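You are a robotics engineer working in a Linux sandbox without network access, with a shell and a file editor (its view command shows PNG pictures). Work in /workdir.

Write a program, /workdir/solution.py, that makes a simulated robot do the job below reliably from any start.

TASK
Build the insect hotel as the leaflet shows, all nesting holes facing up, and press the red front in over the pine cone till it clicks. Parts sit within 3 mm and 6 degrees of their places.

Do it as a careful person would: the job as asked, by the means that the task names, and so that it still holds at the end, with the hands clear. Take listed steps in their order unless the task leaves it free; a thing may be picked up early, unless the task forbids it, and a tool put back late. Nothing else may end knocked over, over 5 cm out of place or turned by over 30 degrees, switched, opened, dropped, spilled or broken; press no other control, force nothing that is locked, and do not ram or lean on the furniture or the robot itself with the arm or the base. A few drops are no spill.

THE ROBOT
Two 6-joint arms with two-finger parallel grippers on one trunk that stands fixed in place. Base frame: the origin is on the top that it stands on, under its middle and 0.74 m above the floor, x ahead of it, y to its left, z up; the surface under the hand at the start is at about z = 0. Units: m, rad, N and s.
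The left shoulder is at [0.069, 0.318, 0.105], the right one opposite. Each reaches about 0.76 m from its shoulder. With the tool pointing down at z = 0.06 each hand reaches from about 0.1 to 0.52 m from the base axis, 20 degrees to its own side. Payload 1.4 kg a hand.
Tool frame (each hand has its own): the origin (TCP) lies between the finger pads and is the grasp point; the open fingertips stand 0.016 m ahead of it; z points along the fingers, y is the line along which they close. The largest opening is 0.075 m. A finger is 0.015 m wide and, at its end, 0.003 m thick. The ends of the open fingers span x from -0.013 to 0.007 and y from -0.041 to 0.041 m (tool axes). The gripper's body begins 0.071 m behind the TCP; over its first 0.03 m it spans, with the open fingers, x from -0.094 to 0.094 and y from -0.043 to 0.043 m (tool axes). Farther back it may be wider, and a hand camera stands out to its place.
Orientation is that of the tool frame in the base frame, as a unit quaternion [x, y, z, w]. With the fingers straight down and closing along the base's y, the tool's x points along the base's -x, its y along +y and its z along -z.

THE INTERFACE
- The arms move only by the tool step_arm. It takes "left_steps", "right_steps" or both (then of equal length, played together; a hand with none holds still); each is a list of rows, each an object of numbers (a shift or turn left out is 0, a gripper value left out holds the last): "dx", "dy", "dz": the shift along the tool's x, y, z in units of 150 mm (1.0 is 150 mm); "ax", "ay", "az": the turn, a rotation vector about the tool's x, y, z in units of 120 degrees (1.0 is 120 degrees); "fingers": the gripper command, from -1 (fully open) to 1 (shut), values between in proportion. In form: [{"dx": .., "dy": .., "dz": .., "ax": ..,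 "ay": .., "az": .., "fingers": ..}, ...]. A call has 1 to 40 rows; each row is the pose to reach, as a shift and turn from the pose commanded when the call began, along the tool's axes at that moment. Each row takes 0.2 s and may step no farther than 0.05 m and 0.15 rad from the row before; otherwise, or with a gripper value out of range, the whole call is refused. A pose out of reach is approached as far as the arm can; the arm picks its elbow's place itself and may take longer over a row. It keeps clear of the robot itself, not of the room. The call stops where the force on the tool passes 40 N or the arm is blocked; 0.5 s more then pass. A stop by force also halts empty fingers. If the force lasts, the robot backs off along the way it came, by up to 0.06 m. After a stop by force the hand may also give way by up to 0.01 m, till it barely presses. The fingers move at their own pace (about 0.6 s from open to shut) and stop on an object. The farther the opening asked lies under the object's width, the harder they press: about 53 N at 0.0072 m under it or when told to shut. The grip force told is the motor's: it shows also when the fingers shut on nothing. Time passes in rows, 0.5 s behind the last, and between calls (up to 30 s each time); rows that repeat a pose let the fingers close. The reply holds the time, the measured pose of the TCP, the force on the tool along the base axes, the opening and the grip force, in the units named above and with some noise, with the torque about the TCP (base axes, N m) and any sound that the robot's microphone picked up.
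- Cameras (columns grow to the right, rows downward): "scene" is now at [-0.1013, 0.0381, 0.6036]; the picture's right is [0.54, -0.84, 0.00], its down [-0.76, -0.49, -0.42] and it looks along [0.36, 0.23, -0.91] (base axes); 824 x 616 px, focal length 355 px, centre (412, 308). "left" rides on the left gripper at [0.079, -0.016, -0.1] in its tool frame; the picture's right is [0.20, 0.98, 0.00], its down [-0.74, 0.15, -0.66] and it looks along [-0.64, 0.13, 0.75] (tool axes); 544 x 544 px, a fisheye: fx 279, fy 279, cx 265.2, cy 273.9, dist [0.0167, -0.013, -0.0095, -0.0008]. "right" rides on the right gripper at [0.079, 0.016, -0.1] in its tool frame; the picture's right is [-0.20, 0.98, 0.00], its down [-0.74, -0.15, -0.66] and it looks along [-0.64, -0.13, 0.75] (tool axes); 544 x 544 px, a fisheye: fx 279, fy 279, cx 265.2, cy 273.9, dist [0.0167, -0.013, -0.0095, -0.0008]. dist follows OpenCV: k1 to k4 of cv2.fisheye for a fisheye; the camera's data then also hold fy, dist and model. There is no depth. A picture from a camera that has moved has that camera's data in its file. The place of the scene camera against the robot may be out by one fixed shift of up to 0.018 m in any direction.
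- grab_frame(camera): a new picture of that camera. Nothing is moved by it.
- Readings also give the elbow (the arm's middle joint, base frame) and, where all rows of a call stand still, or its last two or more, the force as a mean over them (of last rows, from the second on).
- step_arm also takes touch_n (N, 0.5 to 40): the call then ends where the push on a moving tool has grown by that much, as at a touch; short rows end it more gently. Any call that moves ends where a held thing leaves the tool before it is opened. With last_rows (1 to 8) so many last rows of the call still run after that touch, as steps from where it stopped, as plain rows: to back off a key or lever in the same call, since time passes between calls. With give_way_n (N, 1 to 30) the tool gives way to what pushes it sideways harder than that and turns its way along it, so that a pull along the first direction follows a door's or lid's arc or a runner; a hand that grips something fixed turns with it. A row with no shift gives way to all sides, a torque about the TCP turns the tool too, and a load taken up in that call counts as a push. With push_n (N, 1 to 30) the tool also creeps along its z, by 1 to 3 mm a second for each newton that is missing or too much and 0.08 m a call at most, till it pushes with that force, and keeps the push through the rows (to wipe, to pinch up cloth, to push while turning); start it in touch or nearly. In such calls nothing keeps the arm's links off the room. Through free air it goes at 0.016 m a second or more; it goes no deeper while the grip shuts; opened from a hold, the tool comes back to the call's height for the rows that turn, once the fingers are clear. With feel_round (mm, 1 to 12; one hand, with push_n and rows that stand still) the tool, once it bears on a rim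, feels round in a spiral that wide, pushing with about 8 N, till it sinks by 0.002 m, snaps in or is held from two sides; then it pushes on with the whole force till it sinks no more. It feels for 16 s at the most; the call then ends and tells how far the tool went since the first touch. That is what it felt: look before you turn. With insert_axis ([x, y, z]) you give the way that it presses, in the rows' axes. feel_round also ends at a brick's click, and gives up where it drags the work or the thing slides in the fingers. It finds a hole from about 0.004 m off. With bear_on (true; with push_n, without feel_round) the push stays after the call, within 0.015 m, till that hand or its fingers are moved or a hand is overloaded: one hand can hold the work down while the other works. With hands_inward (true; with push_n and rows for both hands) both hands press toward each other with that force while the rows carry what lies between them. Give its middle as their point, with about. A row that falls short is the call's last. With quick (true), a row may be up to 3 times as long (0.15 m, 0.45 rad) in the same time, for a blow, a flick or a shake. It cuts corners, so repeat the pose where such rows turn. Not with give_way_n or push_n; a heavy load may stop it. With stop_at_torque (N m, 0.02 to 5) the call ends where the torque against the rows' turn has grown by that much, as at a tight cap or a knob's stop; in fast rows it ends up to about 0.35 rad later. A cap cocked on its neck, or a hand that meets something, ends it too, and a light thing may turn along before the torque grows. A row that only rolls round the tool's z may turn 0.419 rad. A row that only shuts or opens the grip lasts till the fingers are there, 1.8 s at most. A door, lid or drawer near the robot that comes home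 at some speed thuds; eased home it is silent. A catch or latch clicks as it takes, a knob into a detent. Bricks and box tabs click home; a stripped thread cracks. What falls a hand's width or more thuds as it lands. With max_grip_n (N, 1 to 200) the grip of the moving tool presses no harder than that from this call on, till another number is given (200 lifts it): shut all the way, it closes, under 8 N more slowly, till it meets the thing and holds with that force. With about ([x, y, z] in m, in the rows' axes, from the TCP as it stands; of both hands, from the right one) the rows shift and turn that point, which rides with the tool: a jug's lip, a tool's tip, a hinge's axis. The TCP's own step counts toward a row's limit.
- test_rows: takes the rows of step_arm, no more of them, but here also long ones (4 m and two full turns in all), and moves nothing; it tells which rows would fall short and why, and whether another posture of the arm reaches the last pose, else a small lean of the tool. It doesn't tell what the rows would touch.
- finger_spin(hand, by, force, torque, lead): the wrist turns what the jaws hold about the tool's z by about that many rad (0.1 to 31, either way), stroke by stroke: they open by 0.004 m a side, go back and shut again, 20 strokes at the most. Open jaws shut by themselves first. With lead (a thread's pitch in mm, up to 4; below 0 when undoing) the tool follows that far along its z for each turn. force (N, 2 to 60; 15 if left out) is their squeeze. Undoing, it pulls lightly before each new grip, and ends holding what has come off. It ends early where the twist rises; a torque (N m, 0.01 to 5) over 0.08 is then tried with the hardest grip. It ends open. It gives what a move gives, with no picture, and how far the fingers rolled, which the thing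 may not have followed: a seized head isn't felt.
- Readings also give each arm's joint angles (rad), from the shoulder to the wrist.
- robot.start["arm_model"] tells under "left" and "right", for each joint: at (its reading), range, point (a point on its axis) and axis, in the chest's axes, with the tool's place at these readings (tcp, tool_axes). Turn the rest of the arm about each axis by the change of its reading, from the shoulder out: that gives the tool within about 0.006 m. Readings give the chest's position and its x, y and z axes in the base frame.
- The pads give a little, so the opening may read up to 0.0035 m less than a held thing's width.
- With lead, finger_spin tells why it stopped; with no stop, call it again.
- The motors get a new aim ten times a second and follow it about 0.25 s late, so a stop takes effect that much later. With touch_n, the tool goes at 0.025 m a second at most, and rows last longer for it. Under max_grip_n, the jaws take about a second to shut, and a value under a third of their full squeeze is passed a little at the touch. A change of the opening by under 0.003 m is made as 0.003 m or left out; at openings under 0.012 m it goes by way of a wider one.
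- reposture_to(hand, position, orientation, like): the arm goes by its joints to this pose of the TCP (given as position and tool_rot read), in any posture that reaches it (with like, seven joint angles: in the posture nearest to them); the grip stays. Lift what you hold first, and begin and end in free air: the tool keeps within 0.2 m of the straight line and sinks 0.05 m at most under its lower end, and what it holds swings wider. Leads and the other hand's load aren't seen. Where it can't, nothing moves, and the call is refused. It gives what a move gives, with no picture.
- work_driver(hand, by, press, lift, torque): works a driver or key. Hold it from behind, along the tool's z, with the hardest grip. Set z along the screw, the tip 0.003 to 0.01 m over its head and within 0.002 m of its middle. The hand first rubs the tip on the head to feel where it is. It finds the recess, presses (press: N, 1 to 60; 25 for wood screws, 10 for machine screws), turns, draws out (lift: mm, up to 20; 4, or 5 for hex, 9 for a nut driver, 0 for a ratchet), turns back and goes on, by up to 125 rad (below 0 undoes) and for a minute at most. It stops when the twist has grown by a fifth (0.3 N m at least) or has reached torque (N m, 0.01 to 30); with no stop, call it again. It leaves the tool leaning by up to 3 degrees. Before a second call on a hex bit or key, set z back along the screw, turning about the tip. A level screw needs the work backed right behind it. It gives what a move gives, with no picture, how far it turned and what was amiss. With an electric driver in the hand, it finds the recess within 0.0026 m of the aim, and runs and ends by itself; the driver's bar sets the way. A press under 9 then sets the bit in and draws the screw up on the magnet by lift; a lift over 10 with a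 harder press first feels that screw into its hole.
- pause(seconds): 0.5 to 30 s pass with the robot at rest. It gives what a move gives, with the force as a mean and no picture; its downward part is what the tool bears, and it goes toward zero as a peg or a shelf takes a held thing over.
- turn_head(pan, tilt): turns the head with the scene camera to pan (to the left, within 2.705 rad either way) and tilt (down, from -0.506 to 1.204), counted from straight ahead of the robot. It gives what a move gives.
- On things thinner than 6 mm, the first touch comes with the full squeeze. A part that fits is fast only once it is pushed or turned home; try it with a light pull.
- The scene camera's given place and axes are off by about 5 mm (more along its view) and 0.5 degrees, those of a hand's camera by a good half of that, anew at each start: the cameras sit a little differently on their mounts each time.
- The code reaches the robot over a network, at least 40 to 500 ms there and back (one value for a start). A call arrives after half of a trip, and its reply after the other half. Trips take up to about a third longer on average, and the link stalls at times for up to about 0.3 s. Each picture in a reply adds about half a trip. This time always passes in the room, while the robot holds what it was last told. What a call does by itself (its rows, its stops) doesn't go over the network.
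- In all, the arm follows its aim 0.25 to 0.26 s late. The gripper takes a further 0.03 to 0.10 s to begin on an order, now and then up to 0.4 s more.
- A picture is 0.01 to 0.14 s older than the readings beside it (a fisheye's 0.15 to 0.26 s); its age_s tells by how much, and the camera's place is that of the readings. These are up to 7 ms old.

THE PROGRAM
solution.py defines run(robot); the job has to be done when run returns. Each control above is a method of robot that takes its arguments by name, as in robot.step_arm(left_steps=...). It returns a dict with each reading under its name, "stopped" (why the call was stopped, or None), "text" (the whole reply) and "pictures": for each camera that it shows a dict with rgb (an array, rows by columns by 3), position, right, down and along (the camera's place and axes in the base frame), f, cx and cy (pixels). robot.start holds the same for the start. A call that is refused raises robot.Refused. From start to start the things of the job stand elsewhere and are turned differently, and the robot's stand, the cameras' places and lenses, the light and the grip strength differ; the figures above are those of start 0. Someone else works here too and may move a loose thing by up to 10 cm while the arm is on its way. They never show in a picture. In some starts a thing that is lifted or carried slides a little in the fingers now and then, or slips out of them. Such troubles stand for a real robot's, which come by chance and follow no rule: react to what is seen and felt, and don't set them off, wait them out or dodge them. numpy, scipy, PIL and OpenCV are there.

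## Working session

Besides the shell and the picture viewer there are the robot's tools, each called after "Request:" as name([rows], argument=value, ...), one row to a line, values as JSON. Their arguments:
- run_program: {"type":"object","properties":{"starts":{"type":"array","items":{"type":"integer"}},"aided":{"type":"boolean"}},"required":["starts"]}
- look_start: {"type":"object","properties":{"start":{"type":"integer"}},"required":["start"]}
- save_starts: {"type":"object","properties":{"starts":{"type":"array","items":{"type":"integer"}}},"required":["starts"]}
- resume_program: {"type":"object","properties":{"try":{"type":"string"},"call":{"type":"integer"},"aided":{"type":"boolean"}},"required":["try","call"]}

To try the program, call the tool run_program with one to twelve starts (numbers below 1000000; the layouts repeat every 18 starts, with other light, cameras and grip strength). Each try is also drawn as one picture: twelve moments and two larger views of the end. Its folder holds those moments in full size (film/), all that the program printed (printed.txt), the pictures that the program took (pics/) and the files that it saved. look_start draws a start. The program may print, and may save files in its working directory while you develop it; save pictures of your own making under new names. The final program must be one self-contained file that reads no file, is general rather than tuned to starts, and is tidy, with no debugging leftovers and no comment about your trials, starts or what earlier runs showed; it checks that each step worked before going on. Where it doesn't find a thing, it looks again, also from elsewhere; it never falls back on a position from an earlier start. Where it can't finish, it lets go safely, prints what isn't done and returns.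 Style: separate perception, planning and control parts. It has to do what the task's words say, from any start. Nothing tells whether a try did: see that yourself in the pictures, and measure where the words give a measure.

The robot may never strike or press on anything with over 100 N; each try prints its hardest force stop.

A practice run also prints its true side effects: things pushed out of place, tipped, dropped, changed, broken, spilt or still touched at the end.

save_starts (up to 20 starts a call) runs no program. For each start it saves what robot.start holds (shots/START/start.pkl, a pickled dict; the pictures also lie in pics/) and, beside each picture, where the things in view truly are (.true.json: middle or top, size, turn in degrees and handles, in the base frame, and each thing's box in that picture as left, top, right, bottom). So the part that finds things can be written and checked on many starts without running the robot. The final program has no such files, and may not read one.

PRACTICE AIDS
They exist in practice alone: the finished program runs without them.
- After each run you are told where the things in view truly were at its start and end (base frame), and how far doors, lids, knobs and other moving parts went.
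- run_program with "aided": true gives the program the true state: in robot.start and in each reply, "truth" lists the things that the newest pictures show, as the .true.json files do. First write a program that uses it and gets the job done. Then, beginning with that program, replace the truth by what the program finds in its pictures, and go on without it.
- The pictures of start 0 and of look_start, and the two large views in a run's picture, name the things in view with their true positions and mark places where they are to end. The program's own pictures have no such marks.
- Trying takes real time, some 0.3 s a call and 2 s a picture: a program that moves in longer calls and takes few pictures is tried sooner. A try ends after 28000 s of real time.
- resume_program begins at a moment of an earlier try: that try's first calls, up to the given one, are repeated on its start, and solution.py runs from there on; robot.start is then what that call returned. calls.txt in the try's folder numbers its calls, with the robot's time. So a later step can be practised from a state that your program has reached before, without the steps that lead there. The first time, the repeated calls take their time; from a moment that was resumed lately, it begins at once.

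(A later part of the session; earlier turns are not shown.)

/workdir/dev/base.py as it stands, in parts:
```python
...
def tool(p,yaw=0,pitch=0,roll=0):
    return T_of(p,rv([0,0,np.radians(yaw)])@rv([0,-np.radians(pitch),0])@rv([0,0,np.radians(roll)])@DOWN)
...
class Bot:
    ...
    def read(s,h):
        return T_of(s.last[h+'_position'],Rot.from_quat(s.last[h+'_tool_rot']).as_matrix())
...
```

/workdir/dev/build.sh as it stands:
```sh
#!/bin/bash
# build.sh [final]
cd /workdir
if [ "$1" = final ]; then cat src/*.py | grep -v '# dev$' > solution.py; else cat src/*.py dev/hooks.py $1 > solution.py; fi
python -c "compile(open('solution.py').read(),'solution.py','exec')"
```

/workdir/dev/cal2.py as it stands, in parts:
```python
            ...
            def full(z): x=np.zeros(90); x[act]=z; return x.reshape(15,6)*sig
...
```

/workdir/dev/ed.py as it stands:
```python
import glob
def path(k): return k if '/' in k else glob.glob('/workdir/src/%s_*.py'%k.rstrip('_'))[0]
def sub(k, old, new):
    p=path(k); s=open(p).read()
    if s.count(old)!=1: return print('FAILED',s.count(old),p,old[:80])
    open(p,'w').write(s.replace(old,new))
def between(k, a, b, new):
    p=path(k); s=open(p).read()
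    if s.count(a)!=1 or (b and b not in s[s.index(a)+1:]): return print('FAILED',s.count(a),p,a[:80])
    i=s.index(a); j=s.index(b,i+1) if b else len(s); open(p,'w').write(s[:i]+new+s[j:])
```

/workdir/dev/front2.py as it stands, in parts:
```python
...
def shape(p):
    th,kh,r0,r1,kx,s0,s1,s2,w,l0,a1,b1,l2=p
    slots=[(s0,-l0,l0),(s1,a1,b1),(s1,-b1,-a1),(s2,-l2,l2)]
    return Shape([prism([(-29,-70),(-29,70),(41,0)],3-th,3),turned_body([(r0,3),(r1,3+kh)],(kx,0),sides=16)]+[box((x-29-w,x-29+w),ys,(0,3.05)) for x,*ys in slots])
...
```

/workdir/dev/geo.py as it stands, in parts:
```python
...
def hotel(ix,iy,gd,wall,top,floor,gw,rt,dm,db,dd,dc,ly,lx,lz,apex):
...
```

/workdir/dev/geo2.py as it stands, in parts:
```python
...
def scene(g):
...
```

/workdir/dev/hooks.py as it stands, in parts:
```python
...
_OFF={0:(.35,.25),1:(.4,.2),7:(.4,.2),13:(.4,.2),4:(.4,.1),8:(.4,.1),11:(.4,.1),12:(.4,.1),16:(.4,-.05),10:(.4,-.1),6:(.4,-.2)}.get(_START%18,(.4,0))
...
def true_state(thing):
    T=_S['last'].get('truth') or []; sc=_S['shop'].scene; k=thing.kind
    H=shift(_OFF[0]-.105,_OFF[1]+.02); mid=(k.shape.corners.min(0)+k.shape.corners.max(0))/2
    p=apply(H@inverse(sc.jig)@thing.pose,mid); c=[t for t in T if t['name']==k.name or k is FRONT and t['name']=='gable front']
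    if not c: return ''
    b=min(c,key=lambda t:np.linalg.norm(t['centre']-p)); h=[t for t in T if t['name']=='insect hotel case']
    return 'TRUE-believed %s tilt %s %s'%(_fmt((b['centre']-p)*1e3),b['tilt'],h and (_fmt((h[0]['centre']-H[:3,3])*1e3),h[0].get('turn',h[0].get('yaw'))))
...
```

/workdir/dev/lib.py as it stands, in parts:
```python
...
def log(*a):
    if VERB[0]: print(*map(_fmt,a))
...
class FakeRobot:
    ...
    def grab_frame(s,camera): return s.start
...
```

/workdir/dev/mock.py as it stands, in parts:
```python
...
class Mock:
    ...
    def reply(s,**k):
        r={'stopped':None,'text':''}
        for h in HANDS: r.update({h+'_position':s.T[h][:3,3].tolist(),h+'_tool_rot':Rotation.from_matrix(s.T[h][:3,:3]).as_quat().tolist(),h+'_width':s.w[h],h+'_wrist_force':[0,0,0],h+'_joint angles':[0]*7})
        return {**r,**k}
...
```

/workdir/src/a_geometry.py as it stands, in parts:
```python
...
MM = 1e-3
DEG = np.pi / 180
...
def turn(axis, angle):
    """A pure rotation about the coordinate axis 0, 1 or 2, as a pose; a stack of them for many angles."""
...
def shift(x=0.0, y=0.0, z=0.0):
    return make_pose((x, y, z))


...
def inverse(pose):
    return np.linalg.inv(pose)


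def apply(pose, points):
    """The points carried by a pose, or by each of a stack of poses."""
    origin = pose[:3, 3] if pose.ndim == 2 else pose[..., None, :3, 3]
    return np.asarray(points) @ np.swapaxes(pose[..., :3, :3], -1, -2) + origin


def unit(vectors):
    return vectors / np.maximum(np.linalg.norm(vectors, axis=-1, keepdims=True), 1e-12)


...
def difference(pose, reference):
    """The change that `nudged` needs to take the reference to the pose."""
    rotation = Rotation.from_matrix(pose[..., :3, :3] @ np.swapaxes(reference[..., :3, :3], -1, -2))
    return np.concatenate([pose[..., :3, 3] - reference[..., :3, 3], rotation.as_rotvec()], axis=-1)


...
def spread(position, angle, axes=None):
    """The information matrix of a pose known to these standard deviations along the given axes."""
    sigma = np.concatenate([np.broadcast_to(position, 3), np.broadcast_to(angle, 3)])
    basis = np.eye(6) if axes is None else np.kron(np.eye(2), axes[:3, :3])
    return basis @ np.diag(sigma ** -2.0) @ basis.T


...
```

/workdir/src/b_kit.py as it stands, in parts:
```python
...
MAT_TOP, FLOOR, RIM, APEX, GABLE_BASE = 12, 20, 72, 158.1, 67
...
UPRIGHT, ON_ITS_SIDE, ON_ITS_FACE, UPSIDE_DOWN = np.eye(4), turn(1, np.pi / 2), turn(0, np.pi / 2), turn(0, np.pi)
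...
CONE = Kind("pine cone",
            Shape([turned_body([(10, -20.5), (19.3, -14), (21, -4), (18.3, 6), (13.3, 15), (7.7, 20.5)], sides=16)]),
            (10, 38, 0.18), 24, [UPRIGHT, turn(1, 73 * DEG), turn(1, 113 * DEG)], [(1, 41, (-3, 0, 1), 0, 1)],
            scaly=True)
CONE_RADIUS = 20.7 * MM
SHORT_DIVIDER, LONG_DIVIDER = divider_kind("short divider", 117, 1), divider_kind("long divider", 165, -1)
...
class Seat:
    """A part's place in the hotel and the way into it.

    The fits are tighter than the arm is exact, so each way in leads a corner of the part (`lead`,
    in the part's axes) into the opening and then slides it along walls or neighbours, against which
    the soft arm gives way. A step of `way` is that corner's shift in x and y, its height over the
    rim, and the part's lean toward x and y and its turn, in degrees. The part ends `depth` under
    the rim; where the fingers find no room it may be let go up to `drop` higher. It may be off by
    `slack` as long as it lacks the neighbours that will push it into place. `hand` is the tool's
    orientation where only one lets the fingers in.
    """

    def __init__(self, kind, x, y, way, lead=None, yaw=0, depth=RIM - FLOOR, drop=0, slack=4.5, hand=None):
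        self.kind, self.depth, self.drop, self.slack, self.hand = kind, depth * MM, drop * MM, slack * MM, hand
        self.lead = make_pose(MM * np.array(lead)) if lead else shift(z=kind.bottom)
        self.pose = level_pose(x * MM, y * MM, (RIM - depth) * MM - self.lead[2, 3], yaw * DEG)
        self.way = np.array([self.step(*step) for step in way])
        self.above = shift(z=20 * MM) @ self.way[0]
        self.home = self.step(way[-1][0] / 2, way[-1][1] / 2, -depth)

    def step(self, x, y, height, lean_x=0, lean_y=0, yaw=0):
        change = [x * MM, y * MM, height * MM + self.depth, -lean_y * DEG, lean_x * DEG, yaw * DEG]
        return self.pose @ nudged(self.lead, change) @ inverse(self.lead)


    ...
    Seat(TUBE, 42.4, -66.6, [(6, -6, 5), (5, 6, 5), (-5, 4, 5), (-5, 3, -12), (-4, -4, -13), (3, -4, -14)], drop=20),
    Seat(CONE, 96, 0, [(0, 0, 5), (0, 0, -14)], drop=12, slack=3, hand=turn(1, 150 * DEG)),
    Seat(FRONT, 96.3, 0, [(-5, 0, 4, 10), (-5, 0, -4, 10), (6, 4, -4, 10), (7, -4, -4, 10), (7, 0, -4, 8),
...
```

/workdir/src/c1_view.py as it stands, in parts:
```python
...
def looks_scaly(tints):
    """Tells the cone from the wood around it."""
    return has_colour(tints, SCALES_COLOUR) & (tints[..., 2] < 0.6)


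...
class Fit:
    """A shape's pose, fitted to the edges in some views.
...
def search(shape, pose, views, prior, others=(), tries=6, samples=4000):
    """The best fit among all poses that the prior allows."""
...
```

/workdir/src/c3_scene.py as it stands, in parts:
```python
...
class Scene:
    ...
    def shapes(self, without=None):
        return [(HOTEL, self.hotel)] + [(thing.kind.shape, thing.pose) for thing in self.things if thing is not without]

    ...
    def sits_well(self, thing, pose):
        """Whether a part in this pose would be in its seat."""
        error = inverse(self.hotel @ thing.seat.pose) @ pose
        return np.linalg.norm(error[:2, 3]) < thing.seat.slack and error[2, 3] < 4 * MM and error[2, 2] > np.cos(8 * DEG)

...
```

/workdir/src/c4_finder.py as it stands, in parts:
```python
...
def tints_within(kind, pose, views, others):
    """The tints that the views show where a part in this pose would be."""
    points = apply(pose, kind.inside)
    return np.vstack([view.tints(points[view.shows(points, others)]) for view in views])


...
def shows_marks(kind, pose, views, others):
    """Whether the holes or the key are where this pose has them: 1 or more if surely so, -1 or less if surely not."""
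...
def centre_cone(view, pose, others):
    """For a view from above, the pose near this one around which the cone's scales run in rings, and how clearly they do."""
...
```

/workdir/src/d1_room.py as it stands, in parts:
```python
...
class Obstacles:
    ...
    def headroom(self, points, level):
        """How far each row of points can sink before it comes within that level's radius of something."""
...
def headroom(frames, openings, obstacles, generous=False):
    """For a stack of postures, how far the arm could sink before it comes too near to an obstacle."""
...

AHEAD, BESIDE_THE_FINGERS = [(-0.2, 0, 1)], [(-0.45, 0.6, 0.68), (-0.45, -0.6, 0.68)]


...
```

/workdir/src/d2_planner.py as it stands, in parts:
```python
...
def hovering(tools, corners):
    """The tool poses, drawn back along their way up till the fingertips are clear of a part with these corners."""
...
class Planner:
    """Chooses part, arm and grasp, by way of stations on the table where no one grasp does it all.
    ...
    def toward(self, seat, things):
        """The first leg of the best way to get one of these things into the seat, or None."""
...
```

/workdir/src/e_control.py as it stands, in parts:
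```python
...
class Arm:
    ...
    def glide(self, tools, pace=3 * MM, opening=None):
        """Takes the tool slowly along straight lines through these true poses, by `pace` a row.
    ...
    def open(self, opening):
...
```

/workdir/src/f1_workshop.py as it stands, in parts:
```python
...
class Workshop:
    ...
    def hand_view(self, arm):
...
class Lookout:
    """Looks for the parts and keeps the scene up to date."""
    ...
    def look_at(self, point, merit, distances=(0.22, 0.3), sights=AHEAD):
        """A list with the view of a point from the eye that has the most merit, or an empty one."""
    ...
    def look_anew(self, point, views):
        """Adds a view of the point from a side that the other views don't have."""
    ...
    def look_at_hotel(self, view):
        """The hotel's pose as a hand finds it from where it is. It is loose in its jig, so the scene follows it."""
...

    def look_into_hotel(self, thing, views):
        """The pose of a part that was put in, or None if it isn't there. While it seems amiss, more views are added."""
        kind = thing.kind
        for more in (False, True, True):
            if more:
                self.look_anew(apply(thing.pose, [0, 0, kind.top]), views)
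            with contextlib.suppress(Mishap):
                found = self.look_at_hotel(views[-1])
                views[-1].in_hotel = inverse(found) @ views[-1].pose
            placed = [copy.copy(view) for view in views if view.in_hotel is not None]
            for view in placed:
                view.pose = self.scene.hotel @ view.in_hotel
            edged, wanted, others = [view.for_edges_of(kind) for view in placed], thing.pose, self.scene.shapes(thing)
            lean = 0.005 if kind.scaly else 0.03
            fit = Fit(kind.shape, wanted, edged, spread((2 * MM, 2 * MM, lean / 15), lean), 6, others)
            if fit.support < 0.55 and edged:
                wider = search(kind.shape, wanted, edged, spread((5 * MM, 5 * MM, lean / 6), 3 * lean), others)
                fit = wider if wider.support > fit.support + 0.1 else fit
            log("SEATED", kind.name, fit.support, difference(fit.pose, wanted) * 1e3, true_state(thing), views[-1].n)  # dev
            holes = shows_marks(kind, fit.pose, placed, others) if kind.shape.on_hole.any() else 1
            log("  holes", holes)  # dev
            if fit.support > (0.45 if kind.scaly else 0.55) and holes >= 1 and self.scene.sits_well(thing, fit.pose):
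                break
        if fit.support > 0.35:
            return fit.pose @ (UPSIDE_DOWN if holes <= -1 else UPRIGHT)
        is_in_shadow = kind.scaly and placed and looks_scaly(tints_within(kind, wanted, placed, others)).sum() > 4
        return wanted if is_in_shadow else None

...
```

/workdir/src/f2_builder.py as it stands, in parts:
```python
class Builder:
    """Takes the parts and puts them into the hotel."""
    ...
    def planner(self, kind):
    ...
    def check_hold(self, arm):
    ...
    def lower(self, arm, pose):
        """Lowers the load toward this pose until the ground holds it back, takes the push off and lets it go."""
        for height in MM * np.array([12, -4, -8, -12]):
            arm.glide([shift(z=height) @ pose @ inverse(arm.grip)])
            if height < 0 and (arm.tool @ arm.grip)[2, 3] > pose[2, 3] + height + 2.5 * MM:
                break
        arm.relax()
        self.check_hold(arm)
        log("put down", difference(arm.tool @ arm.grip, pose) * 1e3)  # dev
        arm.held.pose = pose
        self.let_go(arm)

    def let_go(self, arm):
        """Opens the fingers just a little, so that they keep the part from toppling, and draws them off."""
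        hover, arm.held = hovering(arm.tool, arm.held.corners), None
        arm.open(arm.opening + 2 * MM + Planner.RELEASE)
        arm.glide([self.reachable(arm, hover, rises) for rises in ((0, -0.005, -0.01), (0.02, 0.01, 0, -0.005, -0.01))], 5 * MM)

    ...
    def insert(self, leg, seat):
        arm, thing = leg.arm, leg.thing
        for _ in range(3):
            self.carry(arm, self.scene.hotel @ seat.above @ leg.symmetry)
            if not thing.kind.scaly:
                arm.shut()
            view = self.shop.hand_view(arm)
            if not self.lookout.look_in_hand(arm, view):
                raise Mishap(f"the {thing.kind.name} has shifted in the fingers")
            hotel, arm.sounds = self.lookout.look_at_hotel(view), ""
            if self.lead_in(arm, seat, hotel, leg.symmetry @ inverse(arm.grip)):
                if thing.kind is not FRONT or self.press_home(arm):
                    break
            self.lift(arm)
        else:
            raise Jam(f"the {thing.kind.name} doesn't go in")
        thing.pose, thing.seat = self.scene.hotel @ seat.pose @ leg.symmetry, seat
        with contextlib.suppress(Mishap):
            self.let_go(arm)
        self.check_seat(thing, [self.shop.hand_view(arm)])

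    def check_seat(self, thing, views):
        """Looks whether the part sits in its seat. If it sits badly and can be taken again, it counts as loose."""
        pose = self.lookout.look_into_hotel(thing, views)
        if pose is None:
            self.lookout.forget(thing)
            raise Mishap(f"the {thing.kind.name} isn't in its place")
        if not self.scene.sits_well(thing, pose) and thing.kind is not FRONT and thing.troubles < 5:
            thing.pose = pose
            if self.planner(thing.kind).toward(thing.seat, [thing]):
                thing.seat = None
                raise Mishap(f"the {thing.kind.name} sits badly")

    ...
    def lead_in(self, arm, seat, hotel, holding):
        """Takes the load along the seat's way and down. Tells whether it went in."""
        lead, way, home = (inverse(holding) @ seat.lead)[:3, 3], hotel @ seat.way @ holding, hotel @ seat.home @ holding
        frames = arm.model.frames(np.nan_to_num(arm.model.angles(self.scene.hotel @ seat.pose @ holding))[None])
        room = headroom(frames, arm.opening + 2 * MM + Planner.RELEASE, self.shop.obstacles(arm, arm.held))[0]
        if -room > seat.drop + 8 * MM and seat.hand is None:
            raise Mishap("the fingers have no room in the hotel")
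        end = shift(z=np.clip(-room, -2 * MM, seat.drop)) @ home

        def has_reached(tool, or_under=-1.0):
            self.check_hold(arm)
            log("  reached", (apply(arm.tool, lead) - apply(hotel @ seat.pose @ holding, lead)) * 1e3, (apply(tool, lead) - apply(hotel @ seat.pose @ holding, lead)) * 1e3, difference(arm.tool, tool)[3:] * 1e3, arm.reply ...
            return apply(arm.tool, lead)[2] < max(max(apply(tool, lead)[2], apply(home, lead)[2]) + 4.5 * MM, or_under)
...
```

```bash
cd /workdir; cat > /tmp/e.py <<'EOF'
exec(open('/workdir/dev/ed.py').read())
sub('d1','AHEAD, BESIDE_THE_FINGERS = [(-0.2, 0, 1)], [(-0.45, 0.6, 0.68), (-0.45, -0.6, 0.68)]',
'''AHEAD, BESIDE_THE_FINGERS = [(-0.2, 0, 1)], [(-0.45, 0.6, 0.68), (-0.45, -0.6, 0.68)]
BEFORE_THE_FINGERS = [(0.05, y, 1) for y in (-0.5, -0.25, 0, 0.25, 0.5)]''')
between('f1','    def look_into_hotel(',None,'''    def placed_by_the_hotel(self, views):
        """Copies of the views that show the hotel, each with the pose that follows from it. The last one is measured now."""
        for view in views[-1:]:
            with contextlib.suppress(Mishap):
                view.in_hotel = inverse(self.look_at_hotel(view)) @ view.pose
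        placed = [copy.copy(view) for view in views if view.in_hotel is not None]
        for view in placed:
            view.pose = self.scene.hotel @ view.in_hotel
        return placed

    def look_into_hotel(self, thing, views):
        """The pose of a part that was put in, or None if it isn't there. While it seems amiss, more views are added."""
        kind = thing.kind
        for more in (False, True, True):
            if more:
                self.look_anew(apply(thing.pose, [0, 0, kind.top]), views)
            placed, others = self.placed_by_the_hotel(views), self.scene.shapes(thing)
            fit = Fit(kind.shape, thing.pose, placed, spread(2 * MM, 0.03), 6, others)
            if fit.support < 0.55 and placed:
                wider = search(kind.shape, thing.pose, placed, spread(5 * MM, 0.09), others)
                fit = wider if wider.support > fit.support + 0.1 else fit
            log("SEATED", kind.name, fit.support, difference(fit.pose, thing.pose) * 1e3, true_state(thing), views[-1].n)  # dev
            holes = shows_marks(kind, fit.pose, placed, others) if kind.shape.on_hole.any() else 1
            log("  holes", holes)  # dev
            if fit.support > 0.55 and holes >= 1 and self.scene.sits_well(thing, fit.pose):
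                break
        return fit.pose @ (UPSIDE_DOWN if holes <= -1 else UPRIGHT) if fit.support > 0.35 else None

    def look_down_on_cone(self, thing):
        """The pose of the cone in its pocket, or None if it isn't there. If it shows no rings, it is taken to be lying."""
        views, is_there = [], False

        def steepness(eyes):
            sights, repeats = eyes - thing.position, sum(np.linalg.norm(eyes - view.eye, axis=1) < 0.04 for view in views)
            return 8 * unit(sights)[:, 2] - 2 * np.linalg.norm(sights, axis=1) - 0.3 * repeats

        for _ in range(3):
            views += self.look_at(thing.position, steepness, (0.15, 0.24), BEFORE_THE_FINGERS)
            for view in self.placed_by_the_hotel(views[-1:]):
                pose, clearness = centre_cone(view, thing.pose, self.scene.shapes(thing))
                scales = looks_scaly(tints_within(CONE, pose, [view], self.scene.shapes(thing))).sum() / len(CONE.inside)
                log("CONE", clearness, scales, difference(inverse(self.scene.hotel) @ pose, thing.seat.pose)[:2] * 1e3, true_state(thing), view.n)  # dev
                if clearness > 0.13 and scales > 0.5:
                    return pose
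                is_there |= scales > 0.25
        return thing.pose @ CONE.rests[1] if is_there else None

    def misplaced_parts(self):
        """A last look at the hotel: the parts that don't sit well. The hidden ones count as they were last seen."""
        views, misplaced = [], []
        self.look_anew(apply(self.scene.hotel, [0.02, 0, 0.07]), views)
        for thing in [thing for thing in self.scene.things if thing.seat]:
            is_hidden = thing.kind in (CONE, SHORT_DIVIDER, LONG_DIVIDER) or not views
            pose = thing.pose if is_hidden else self.look_into_hotel(thing, views)
            if pose is None or not self.scene.sits_well(thing, pose):
                misplaced.append(thing)
        return misplaced
''')
sub('f2','''    def let_go(self, arm):
        """Opens the fingers just a little, so that they keep the part from toppling, and draws them off."""
        hover, arm.held = hovering(arm.tool, arm.held.corners), None
        arm.open(arm.opening + 2 * MM + Planner.RELEASE)
''','''    def let_go(self, arm, by=2 * MM + Planner.RELEASE):
        """Opens the fingers just a little, so that they keep the part from toppling, and draws them off."""
        hover, arm.held = hovering(arm.tool, arm.held.corners), None
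        arm.open(arm.opening + by)
''')
sub('f2','''            if self.lead_in(arm, seat, hotel, leg.symmetry @ inverse(arm.grip)):
''','''            if thing.kind is CONE:
                self.gauge(arm, seat, hotel, leg.symmetry @ inverse(arm.grip))
            if self.lead_in(arm, seat, hotel, leg.symmetry @ inverse(arm.grip)):
''')
sub('f2','''            self.let_go(arm)
        self.check_seat(thing, [self.shop.hand_view(arm)])
''','''            self.let_go(arm, seat.release)
        self.check_seat(thing, [self.shop.hand_view(arm)])

    def gauge(self, arm, seat, hotel, holding):
        """Feels where the cone is between the fingers, which its ragged outline doesn't tell: leans it on the gable's base."""
        arm.glide([hotel @ seat.step(*step) @ holding for step in ((0, 0, 5), (0, 0, -28), (-15, 0, -28))])
        self.check_hold(arm)
        pose = arm.tool @ arm.grip
        error = np.clip(GABLE_BASE * MM + CONE_RADIUS - (inverse(hotel) @ pose)[0, 3], -6 * MM, 6 * MM)
        log("GAUGE", error * 1e3, inverse(hotel) @ pose, arm.reply[arm.hand + "_wrist_force"])  # dev
        arm.grip = inverse(arm.tool) @ shift(*error * hotel[:3, 0]) @ pose
''')
sub('f2','''        pose = self.lookout.look_into_hotel(thing, views)
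        if pose is None:''','''        pose = self.lookout.look_down_on_cone(thing) if thing.kind is CONE else self.lookout.look_into_hotel(thing, views)
        if pose is None:''')
sub('f2','''            if self.planner(thing.kind).toward(thing.seat, [thing]):
''','''            if thing.kind is not CONE and self.planner(thing.kind).toward(thing.seat, [thing]):
''')
sub('f2','room = headroom(frames, arm.opening + 2 * MM + Planner.RELEASE, self','room = headroom(frames, arm.opening + seat.release, self')
sub('f2','    def let_go(self, arm, by=2 * MM + Planner.RELEASE):','    def let_go(self, arm, by=8 * MM):')
sub('b','''`hand` is the tool's
    orientation where only one lets the fingers in.
''','''`hand` is the tool's
    orientation where only one lets the fingers in. They open by `release` to let go.
''')
sub('b','''depth=RIM - FLOOR, drop=0, slack=4.5, hand=None):
        self.kind, self.depth, self.drop, self.slack, self.hand = kind, depth * MM, drop * MM, slack * MM, hand
''','''depth=RIM - FLOOR, drop=0, slack=4.5, hand=None, release=8):
        self.kind, self.hand = kind, hand
        self.depth, self.drop, self.slack, self.release = depth * MM, drop * MM, slack * MM, release * MM
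''')
sub('b','hand=turn(1, 150 * DEG))','hand=turn(1, 150 * DEG), release=4)')
EOF
python /tmp/e.py; cat dev/plan.py; cat dev/mock.py | head -120
```

```text
exec(open('/workdir/dev/lib.py').read())
def pitch(l): return int(round(np.degrees(np.arccos(-(l.thing.pose@l.grasp)[2,2]))))
def why(shop,th):
    k=th.kind; P=Planner(shop.scene,shop.arms,shop.obstacles,k)
    print('   ',k.name,_fmt(th.pose),np.isfinite(P._table(th.pose[None],.008,th)).sum())
    tools=(th.pose@k.symmetries[:,None]@k.grasps).reshape(-1,4,4); W=np.tile(k.widths,len(k.symmetries))
    ok=(tools[:,2,2]<-.3)&(abs(tools[:,2,1])<.55); tools=tools[ok]; W=W[ok]
    for arm in shop.arms:
        q=arm.model.angles(tools); m=arm.kinematics.margin(q); q2=arm.model.angles(hovering(tools,apply(th.pose,k.shape.corners))); m2=arm.kinematics.margin(q2)
        ob=shop.obstacles(arm,th); F=arm.model.frames(np.nan_to_num(q)); h=headroom(F,np.minimum(W+.008,.075),ob); hb=ob.headroom(apply(tools,BODY_PROBES),2)
        sco=np.minimum(np.minimum(m,m2)-.04,h*10)
        for i in np.argsort(-sco)[:1]:
            if sco[i]>-.4: print('      ',arm.hand,'q',q[i],'m %.2f %.2f h %.1f body %.1f'%(m[i],m2[i],h[i]*1e3,hb[i]*1e3),_fmt(tools[i]))
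for s in map(int,sys.argv[1:]):
    shop=fake_shop(s); sc=shop.scene; t=time.process_time(); out=[]
    for seat in SEATS:
        o=seat.kind.name.split()[-1][:3]+':'
        for n in range(6):
            B=Builder(shop,None); leg=B.planner(seat.kind).toward(seat,sc.loose(seat.kind)) or B.make_room(sc.loose(seat.kind))
            if leg is None: o+='NONE'; th=sc.loose(seat.kind)[0]; why(shop,th); break
            th=leg.thing; o+=('' if th.kind is seat.kind else 'ASIDE-'+th.kind.name[-4:])+leg.arm.hand[0].upper()+str(pitch(leg))+('w' if leg.width>.06 else '')+(lambda e:'!%.2f'%e if e<.02 else '')(leeway(leg.arm,leg.arm.model.angles(th.pose@leg.grasp)))
            if leg.station is None: o+='/%d'%round(np.degrees(np.arccos(-leg.grasp[2,2]))) if th.pose[2,2]<.9 else ''; break
            th.pose=leg.station@leg.symmetry; o+='>' if th.pose[2,2]>.5 else '_'
        th.pose=sc.hotel@seat.pose; th.seat=seat; out.append(o)
    print(s,'%ds'%(time.process_time()-t),' '.join(out),flush=True)
"""mock.py START [extra.py]: runs the dev build against a kinematic stand-in with a crude renderer."""
import sys,os,pickle,glob,shutil
S=int(sys.argv[1]); EXTRA=[os.path.abspath(a) for a in sys.argv[2:]]
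exec(open('/workdir/dev/lib.py').read())
COL={'bamboo tube':(170,150,70),'drilled block':(165,120,75),'nesting brick':(190,110,80),'reed bundle':(150,130,70),'pine cone':(80,55,35),'short divider':(200,170,120),'long divider':(200,170,120),'red front':(150,35,30),'roof board':(40,95,50)}
WOOD=(200,170,115)
class Mock:
    class Refused(Exception): pass
    def __init__(s,n):
        shop=fake_shop(n); s.sc=shop.scene; s.start=shop.robot.start; s.K={a.hand:a.kinematics for a in shop.arms}; s.mount={a.hand:a.model.mount for a in shop.arms}
        s.T={a.hand:a.reading for a in shop.arms}; s.w={h:.075 for h in HANDS}; s.held={h:None for h in HANDS}; s.C=dict(s.T); s.rays={}; s.n=0; s.hook=None
    def reply(s,**k):
        r={'stopped':None,'text':''}
        for h in HANDS: r.update({h+'_position':s.T[h][:3,3].tolist(),h+'_tool_rot':Rotation.from_matrix(s.T[h][:3,:3]).as_quat().tolist(),h+'_width':s.w[h],h+'_wrist_force':[0,0,0],h+'_joint angles':[0]*7})
        return {**r,**k}
    def reposture_to(s,**k): return s.reply()
    def turn_head(s,**k): return s.reply()
    def pause(s,**k): return s.reply()
    def release(s,h):
        th=s.held[h][0]; s.held[h]=None; sc=s.sc; loc=inverse(sc.hotel)@th.pose
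        if HOTEL_BULK.distance(np.append(loc[:2,3],.03))<.012: th.pose[2,3]=[x for x in SEATS if x.kind is th.kind][0].pose[2,3]; th.seat=1
        else: th.pose[2,3]+=sc.ground(th.position)-apply(th.pose,th.kind.shape.corners)[:,2].min()
    def step_arm(s,**k):
        s.n+=1; extra={}
        for h in HANDS:
            rows=k.get(h+'_steps') or []; T0=s.C[h]; assert len(rows)<=40
            for r in rows:
                T=T0@nudged(np.eye(4),[r[a]*f for a,f in zip(('dx','dy','dz','ax','ay','az'),[.15]*3+[120*DEG]*3)]); d,a=gap(T,s.C[h])
                if d>.0501 or a>.1501: raise s.Refused('row too long %s %s'%(d,a))
                s.C[h]=T
                if s.held[h]:
                    K=s.K[h]; q=K.angles(T); T=K.tool(q-K.torques(q,(T@s.held[h][1])[:3,3],[0,0,s.held[h][0].kind.weight])/Arm.STIFFNESS)
                q=s.K[h].angles(T); T=s.K[h].tool(np.clip(s.K[h].angles(s.T[h]),q-Arm.FRICTION,q+Arm.FRICTION))
                if s.held[h]:
                    th=s.held[h][0]; P=T@s.held[h][1]
                    if th.kind is FRONT and P[2,3]<.066 and abs(th.pose[1,3]-s.sc.hotel[1,3])<.03:
                        T=s.T[h]
                        if P[2,3]<.04: extra['heard']='snap'
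                    else: th.pose=P
                s.T[h]=T
                if 'fingers' in r:
                    w=(1-r['fingers'])*.0375
                    if s.held[h] and w>s.w[h]: s.release(h)
                    if not s.held[h]:
                        for th in s.sc.things:
                            ys=np.arange(-s.w[h]/2,s.w[h]/2,.0002); ins=ys[th.kind.shape.distance(apply(inverse(th.pose)@T,np.array([[[-.001,y,z] for z in(.008,.014)] for y in ys]).reshape(-1,2,3))).min(1)<0]
                            if len(ins) and np.ptp(ins)>w: w=np.ptp(ins); s.held[h]=(th,shift(y=-ins.mean())@inverse(T)@th.pose)
                        s.w[h]=w
                pts=apply(T,np.vstack([BODY_PROBES]+[p+np.sign(p[:,1:2])*[0,s.w[h]/2-.01,0] for p in FINGER_PROBES]))
                for sh,p in s.sc.shapes(s.held[h] and s.held[h][0]):
                    if np.linalg.norm(p[:3,3]-T[:3,3])<.3 and not (s.held[h] and s.held[h][0].kind is FRONT):
                        dd=sh.distance(apply(inverse(p),pts)).min()
                        if dd<-.0015: G['log']('HIT',h,p,dd*1e3)
            if rows and s.hook: s.hook(s,h)
        return s.reply(**extra)
    def grab_frame(s,camera):
        pic=dict(s.start['pictures'][camera]); sc=s.sc
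        if camera!='scene': P=s.T[camera]@s.mount[camera]; pic.update(position=P[:3,3],right=P[:3,0],down=P[:3,1],along=P[:3,2])
        v=View(pic); H,W=v.rgb.shape[:2]
        if camera not in s.rays:
            u=(np.dstack(np.meshgrid(np.arange(W),np.arange(H)))-v.centre)/v.focal
            if v.fisheye is None: s.rays[camera]=np.dstack([u,np.ones((H,W))]).astype(np.float32)
            else:
                r=np.linalg.norm(u,axis=2).clip(1e-9); a=np.linspace(0,1.4,500); a=np.interp(r,a*np.polyval([*v.fisheye[::-1],1],a*a),a); s.rays[camera]=np.dstack([u*(np.sin(a)/r)[...,None],np.cos(a)]).astype(np.float32)
        R=s.rays[camera]; img=np.full((H,W,3),180,np.float32); Z=np.full((H,W),9,np.float32)
        items=[(x,sc.jig,(60,62,68) if i==0 else WOOD,()) for i,x in enumerate(TRAY.solids)]+[(x,sc.hotel,WOOD,()) for x in HOTEL.solids]
        items+=[(x,th.pose,WOOD if i==1 and th.kind in(BOARD,FRONT) else (30,8,8) if i>1 and th.kind is FRONT else COL[th.kind.name],th.kind.shape.holes) for th in sc.things for i,x in enumerate(th.kind.shape.solids)]
        items+=[(x,s.T[h],(35,35,38),()) for h in HANDS for x in finger_solids(s.w[h],FINGER_LOOKS)]
        for so,P,c,holes in items:
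            cs=apply(P,so.corners); cs=(cs[:,None]+cs[::1+len(cs)//12]).reshape(-1,3)/2; px=v.project(cs); (x0,y0),(x1,y1)=(px.min(0)-8).clip(0).astype(int),(px.max(0)+8).clip(0).astype(int)
            r=R[y0:y1,x0:x1]
            if not r.size: continue
            M=inverse(P)@v.pose; st=(so.planes[:,:3]@M[:3,3]+so.planes[:,3]).astype(np.float32); sl=r@(so.planes[:,:3]@M[:3,:3]).T.astype(np.float32)
            with np.errstate(all='ignore'): t=-st/sl
            te=np.where(sl<0,t,-1); f=te.argmax(2); te=te.max(2); hit=(te>0)&(te<np.where(sl>=0,t,9).min(2))&(te<Z[y0:y1,x0:x1])
            sh=(.62+.45*(so.planes[:,:3]@P[:3,:3].T@unit(np.array([-.4,.25,1]))))[f[hit]]; q=M[:3,3]+te[hit][:,None]*(r[hit]@M[:3,:3].T)
            for ho in holes: sh[(np.linalg.norm(q[:,:2]-ho[:2],axis=1)<ho[3])&(q[:,2]>ho[2]-2e-4)]=.15
            img[y0:y1,x0:x1][hit]=sh[:,None]*c; Z[y0:y1,x0:x1][hit]=te[hit]
        pic['rgb']=(cv2.GaussianBlur(img,(0,0),.7)+np.random.normal(0,2,img.shape)).clip(0,255).astype(np.uint8)
        return s.reply(pictures={camera:pic})
robot=Mock(S%18); D='/tmp/mock/m_start%d'%S; shutil.rmtree(D,ignore_errors=True); os.makedirs(D); os.chdir(D); G={'MOCK':robot,'M':globals()}
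for f in sorted(glob.glob('/workdir/src/*.py'))+['/workdir/dev/hooks.py']+EXTRA: exec(compile(open(f).read(),f,'exec'),G)
if not os.environ.get('KEEP'): G['flush_views']=lambda keep=0:G['_S']['views'].clear()
G['run'](robot); bad=[]
for i,seat in enumerate(SEATS):
    d=min(np.linalg.norm((robot.sc.hotel@seat.pose)[:3,3]-t.position)+.05*(1-t.pose[2,2]) for t in robot.sc.things if t.kind is seat.kind)
    if d>.003: bad.append((i,round(d*1e3)))
L=open('log.txt').read(); print('mock',S,'calls',G['_S']['calls'],'cpu %d'%time.process_time(),'bad',bad,'mishaps',L.count('MISHAP'),'hits',L.count('HIT'))
```

```bash
cd /workdir; cat > /tmp/e.py <<'EOF'
exec(open('/workdir/dev/ed.py').read())
sub('f1','        views, is_there = [], False\n','        views, scales = [], []\n')
sub('f1','''                scales = looks_scaly(tints_within(CONE, pose, [view], self.scene.shapes(thing))).sum() / len(CONE.inside)
''','''                scales.append(looks_scaly(tints_within(CONE, pose, [view], self.scene.shapes(thing))).sum() / len(CONE.inside))
''')
sub('f1','log("CONE", clearness, scales,','log("CONE", clearness, scales[-1],')
sub('f1','''                if clearness > 0.13 and scales > 0.5:
                    return pose
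                is_there |= scales > 0.25
        return thing.pose @ CONE.rests[1] if is_there else None
''','''                if clearness > 0.13 and scales[-1] > 0.5:
                    return pose
        return None if scales and max(scales) < 0.25 else thing.pose @ CONE.rests[1]
''')
EOF
python /tmp/e.py; cat > dev/x10.py <<'EOF'

PICK={s:[15] for s in range(1000)}
def _true(shop,arm):
    for cam in (arm.hand,'scene'):
        R=shop.robot.grab_frame(camera=cam).get('truth') or []; T=[t for t in R if t['name']=='pine cone']
        if T: return np.array(T[0]['centre'])-[_OFF[0]-.105,_OFF[1]+.02,0],T[0]['tilt']
    return np.full(3,np.nan),None
def _note(tag,shop,arm,hotel):
    p,t=_true(shop,arm); sc=shop.scene; p=apply(inverse(sc.hotel)@sc.jig,p)
    log('NOTE',tag,arm.hand,'true',(p-[.096,0,.0405])*1e3,'tilt',t,'believed',(apply(inverse(hotel)@arm.tool@arm.grip,[0,0,0])-[.096,0,.0405])*1e3,'w',arm.opening*1e3)
_g=Builder.gauge
def _ga(self,arm,seat,hotel,holding):
    _S['found']=hotel; _note('above',self.shop,arm,hotel); _g(self,arm,seat,hotel,holding); _note('wall',self.shop,arm,hotel)
Builder.gauge=_ga
_lg=Builder.let_go
def _let(self,arm,by=8*MM):
    seat=arm.held.seat
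    if seat: _note('in',self.shop,arm,_S['found'])
    _lg(self,arm,by)
    if seat: _note('free',self.shop,arm,_S['found'])
Builder.let_go=_let
Lookout.misplaced_parts=lambda self:[]
if 'mock' in os.getcwd(): cone_axis=lambda *a:(0,0,1)
EOF
(timeout 550 python dev/plan.py 0 1 2 3 4 5 6 7 8 | sed 's/ div.*\(con:[^ ]*\).*/ \1/' > /tmp/p1 &
timeout 550 python dev/plan.py 9 10 11 12 13 14 15 16 17 | sed 's/ div.*\(con:[^ ]*\).*/ \1/' > /tmp/p2; wait); cat /tmp/p1 /tmp/p2
```

```text
0 27s con:L30
1 37s con:L30
2 26s con:L30
3 26s con:L30
4 33s con:L30
5 55s con:L30
6 38s con:R30
7 36s con:L30
8 33s con:L30
9 40s con:L30
10 37s con:L30
11 56s con:L30
12 46s con:L30
13 19s con:L30
14 23s con:L30
15 39s con:L30
16 45s con:L30
17 37s con:L30
```

```bash
cd /workdir; (timeout 550 python dev/mock.py 217 dev/x10.py & timeout 550 python dev/mock.py 222 dev/x10.py; wait); tail -22 /tmp/mock/m_start217/log.txt | cut -c1-200; grep -h "HIT\|GAUGE\|CONE" /tmp/mock/m_start222/log.txt | cut -c1-200
```

```text
mock 222 calls 109 cpu 56 bad [(0, 196), (1, 248), (2, 107), (3, 115), (4, 156), (5, 138), (6, 124), (7, 131), (8, 110), (9, 94), (10, 83), (11, 451), (12, 222), (13, 237), (14, 239), (15, 6), (16, 390), (17, 346), (18, 235)] mishaps 0 hits 2
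mock 217 calls 104 cpu 57 bad [(0, 196), (1, 249), (2, 166), (3, 172), (4, 156), (5, 159), (6, 184), (7, 180), (8, 102), (9, 94), (10, 91), (11, 436), (12, 178), (13, 76), (14, 87), (15, 6), (16, 305), (17, 346), (18, 235)] mishaps 0 hits 2
  85   48 HIT left <295.0 220.0 0.0 yaw0.0 lean0.0,0.0> -2.14
  85   48 HIT left <295.0 220.0 0.0 yaw0.0 lean0.0,0.0> -2.14
  85   48 GAUGE 6 <81.0 -0.0 64.5 yaw90.0 lean0.0,0.0> [0, 0, 0]
  87   49 NOTE wall left true [nan nan nan] tilt None believed [-9.0 -0.0 24.0] w 41.2
  88   49   start [0.16 0.43 0.06] room -22.5
  89   49   reached [0.2 0.5 38.1] [0.0 0.0 38.0] [1.87 -0.74 1.07] [0, 0, 0]
  90   49   reached [0.2 0.5 12.1] [0.0 0.0 12.0] [1.84 -0.71 0.99] [0, 0, 0]
  90   49   reached [0.2 0.5 12.1] [0.0 0.0 12.0] [1.84 -0.71 0.99] [0, 0, 0]
  90   49   reached [0.2 0.5 12.1] [0.0 0.0 12.0] [1.84 -0.71 0.99] [0, 0, 0]
  90   49   reached [0.2 0.5 12.1] [0.0 0.0 12.0] [1.84 -0.71 0.99] [0, 0, 0]
  92   49 NOTE in left true [nan nan nan] tilt None believed [0.1 0.4 12.1] w 41.2
  96   49 NOTE free left true [nan nan nan] tilt None believed [0.1 0.5 63.9] w 45.2
  99   50 bearings left 0.964 91 [-0.07 0.12 -0.01 -0.20 0.30 0.53]
  99   50 hotel 0.816 331 [0.10 -0.02 0.02 0.49 0.00 -0.59] 32
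  99   51 CONE 0.0677 0.833 [-4.5 -3.8]  32
 101   52 bearings left 0.962 161 [0.06 -0.01 0.00 0.22 0.30 0.45]
 101   52 hotel 0.804 401 [-0.04 0.12 0.28 1.51 0.49 -0.41] 33
 101   52 CONE 0.0734 0.8 [-9.0 7.6]  33
 103   53 bearings left 0.929 126 [0.12 0.27 0.06 -0.42 0.63 0.26]
 103   53 hotel 0.804 401 [-0.09 0.15 0.29 0.97 0.69 -0.47] 34
 103   54 CONE 0.0768 0.867 [-1.20 -1.40]  34
 104   54 end cpu 57 MB 737
  90   48 HIT right <295.0 -180.0 0.0 yaw0.0 lean0.0,0.0> -1.84
  90   48 HIT right <295.0 -180.0 0.0 yaw0.0 lean0.0,0.0> -1.84
  90   48 GAUGE 6 <81.3 0.1 64.6 yaw-90.0 lean-0.1,-0.0> [0, 0, 0]
 104   50 CONE 0.0606 0.567 [4.5 10.0]  32
 106   52 CONE 0.0797 0.833 [-7.2 -5.3]  33
 108   54 CONE 0.0829 0.9 [-1.80 -1.70]  34
```

```bash
cd /workdir; bash dev/build.sh dev/x10.py
```

```text
(no output)
```

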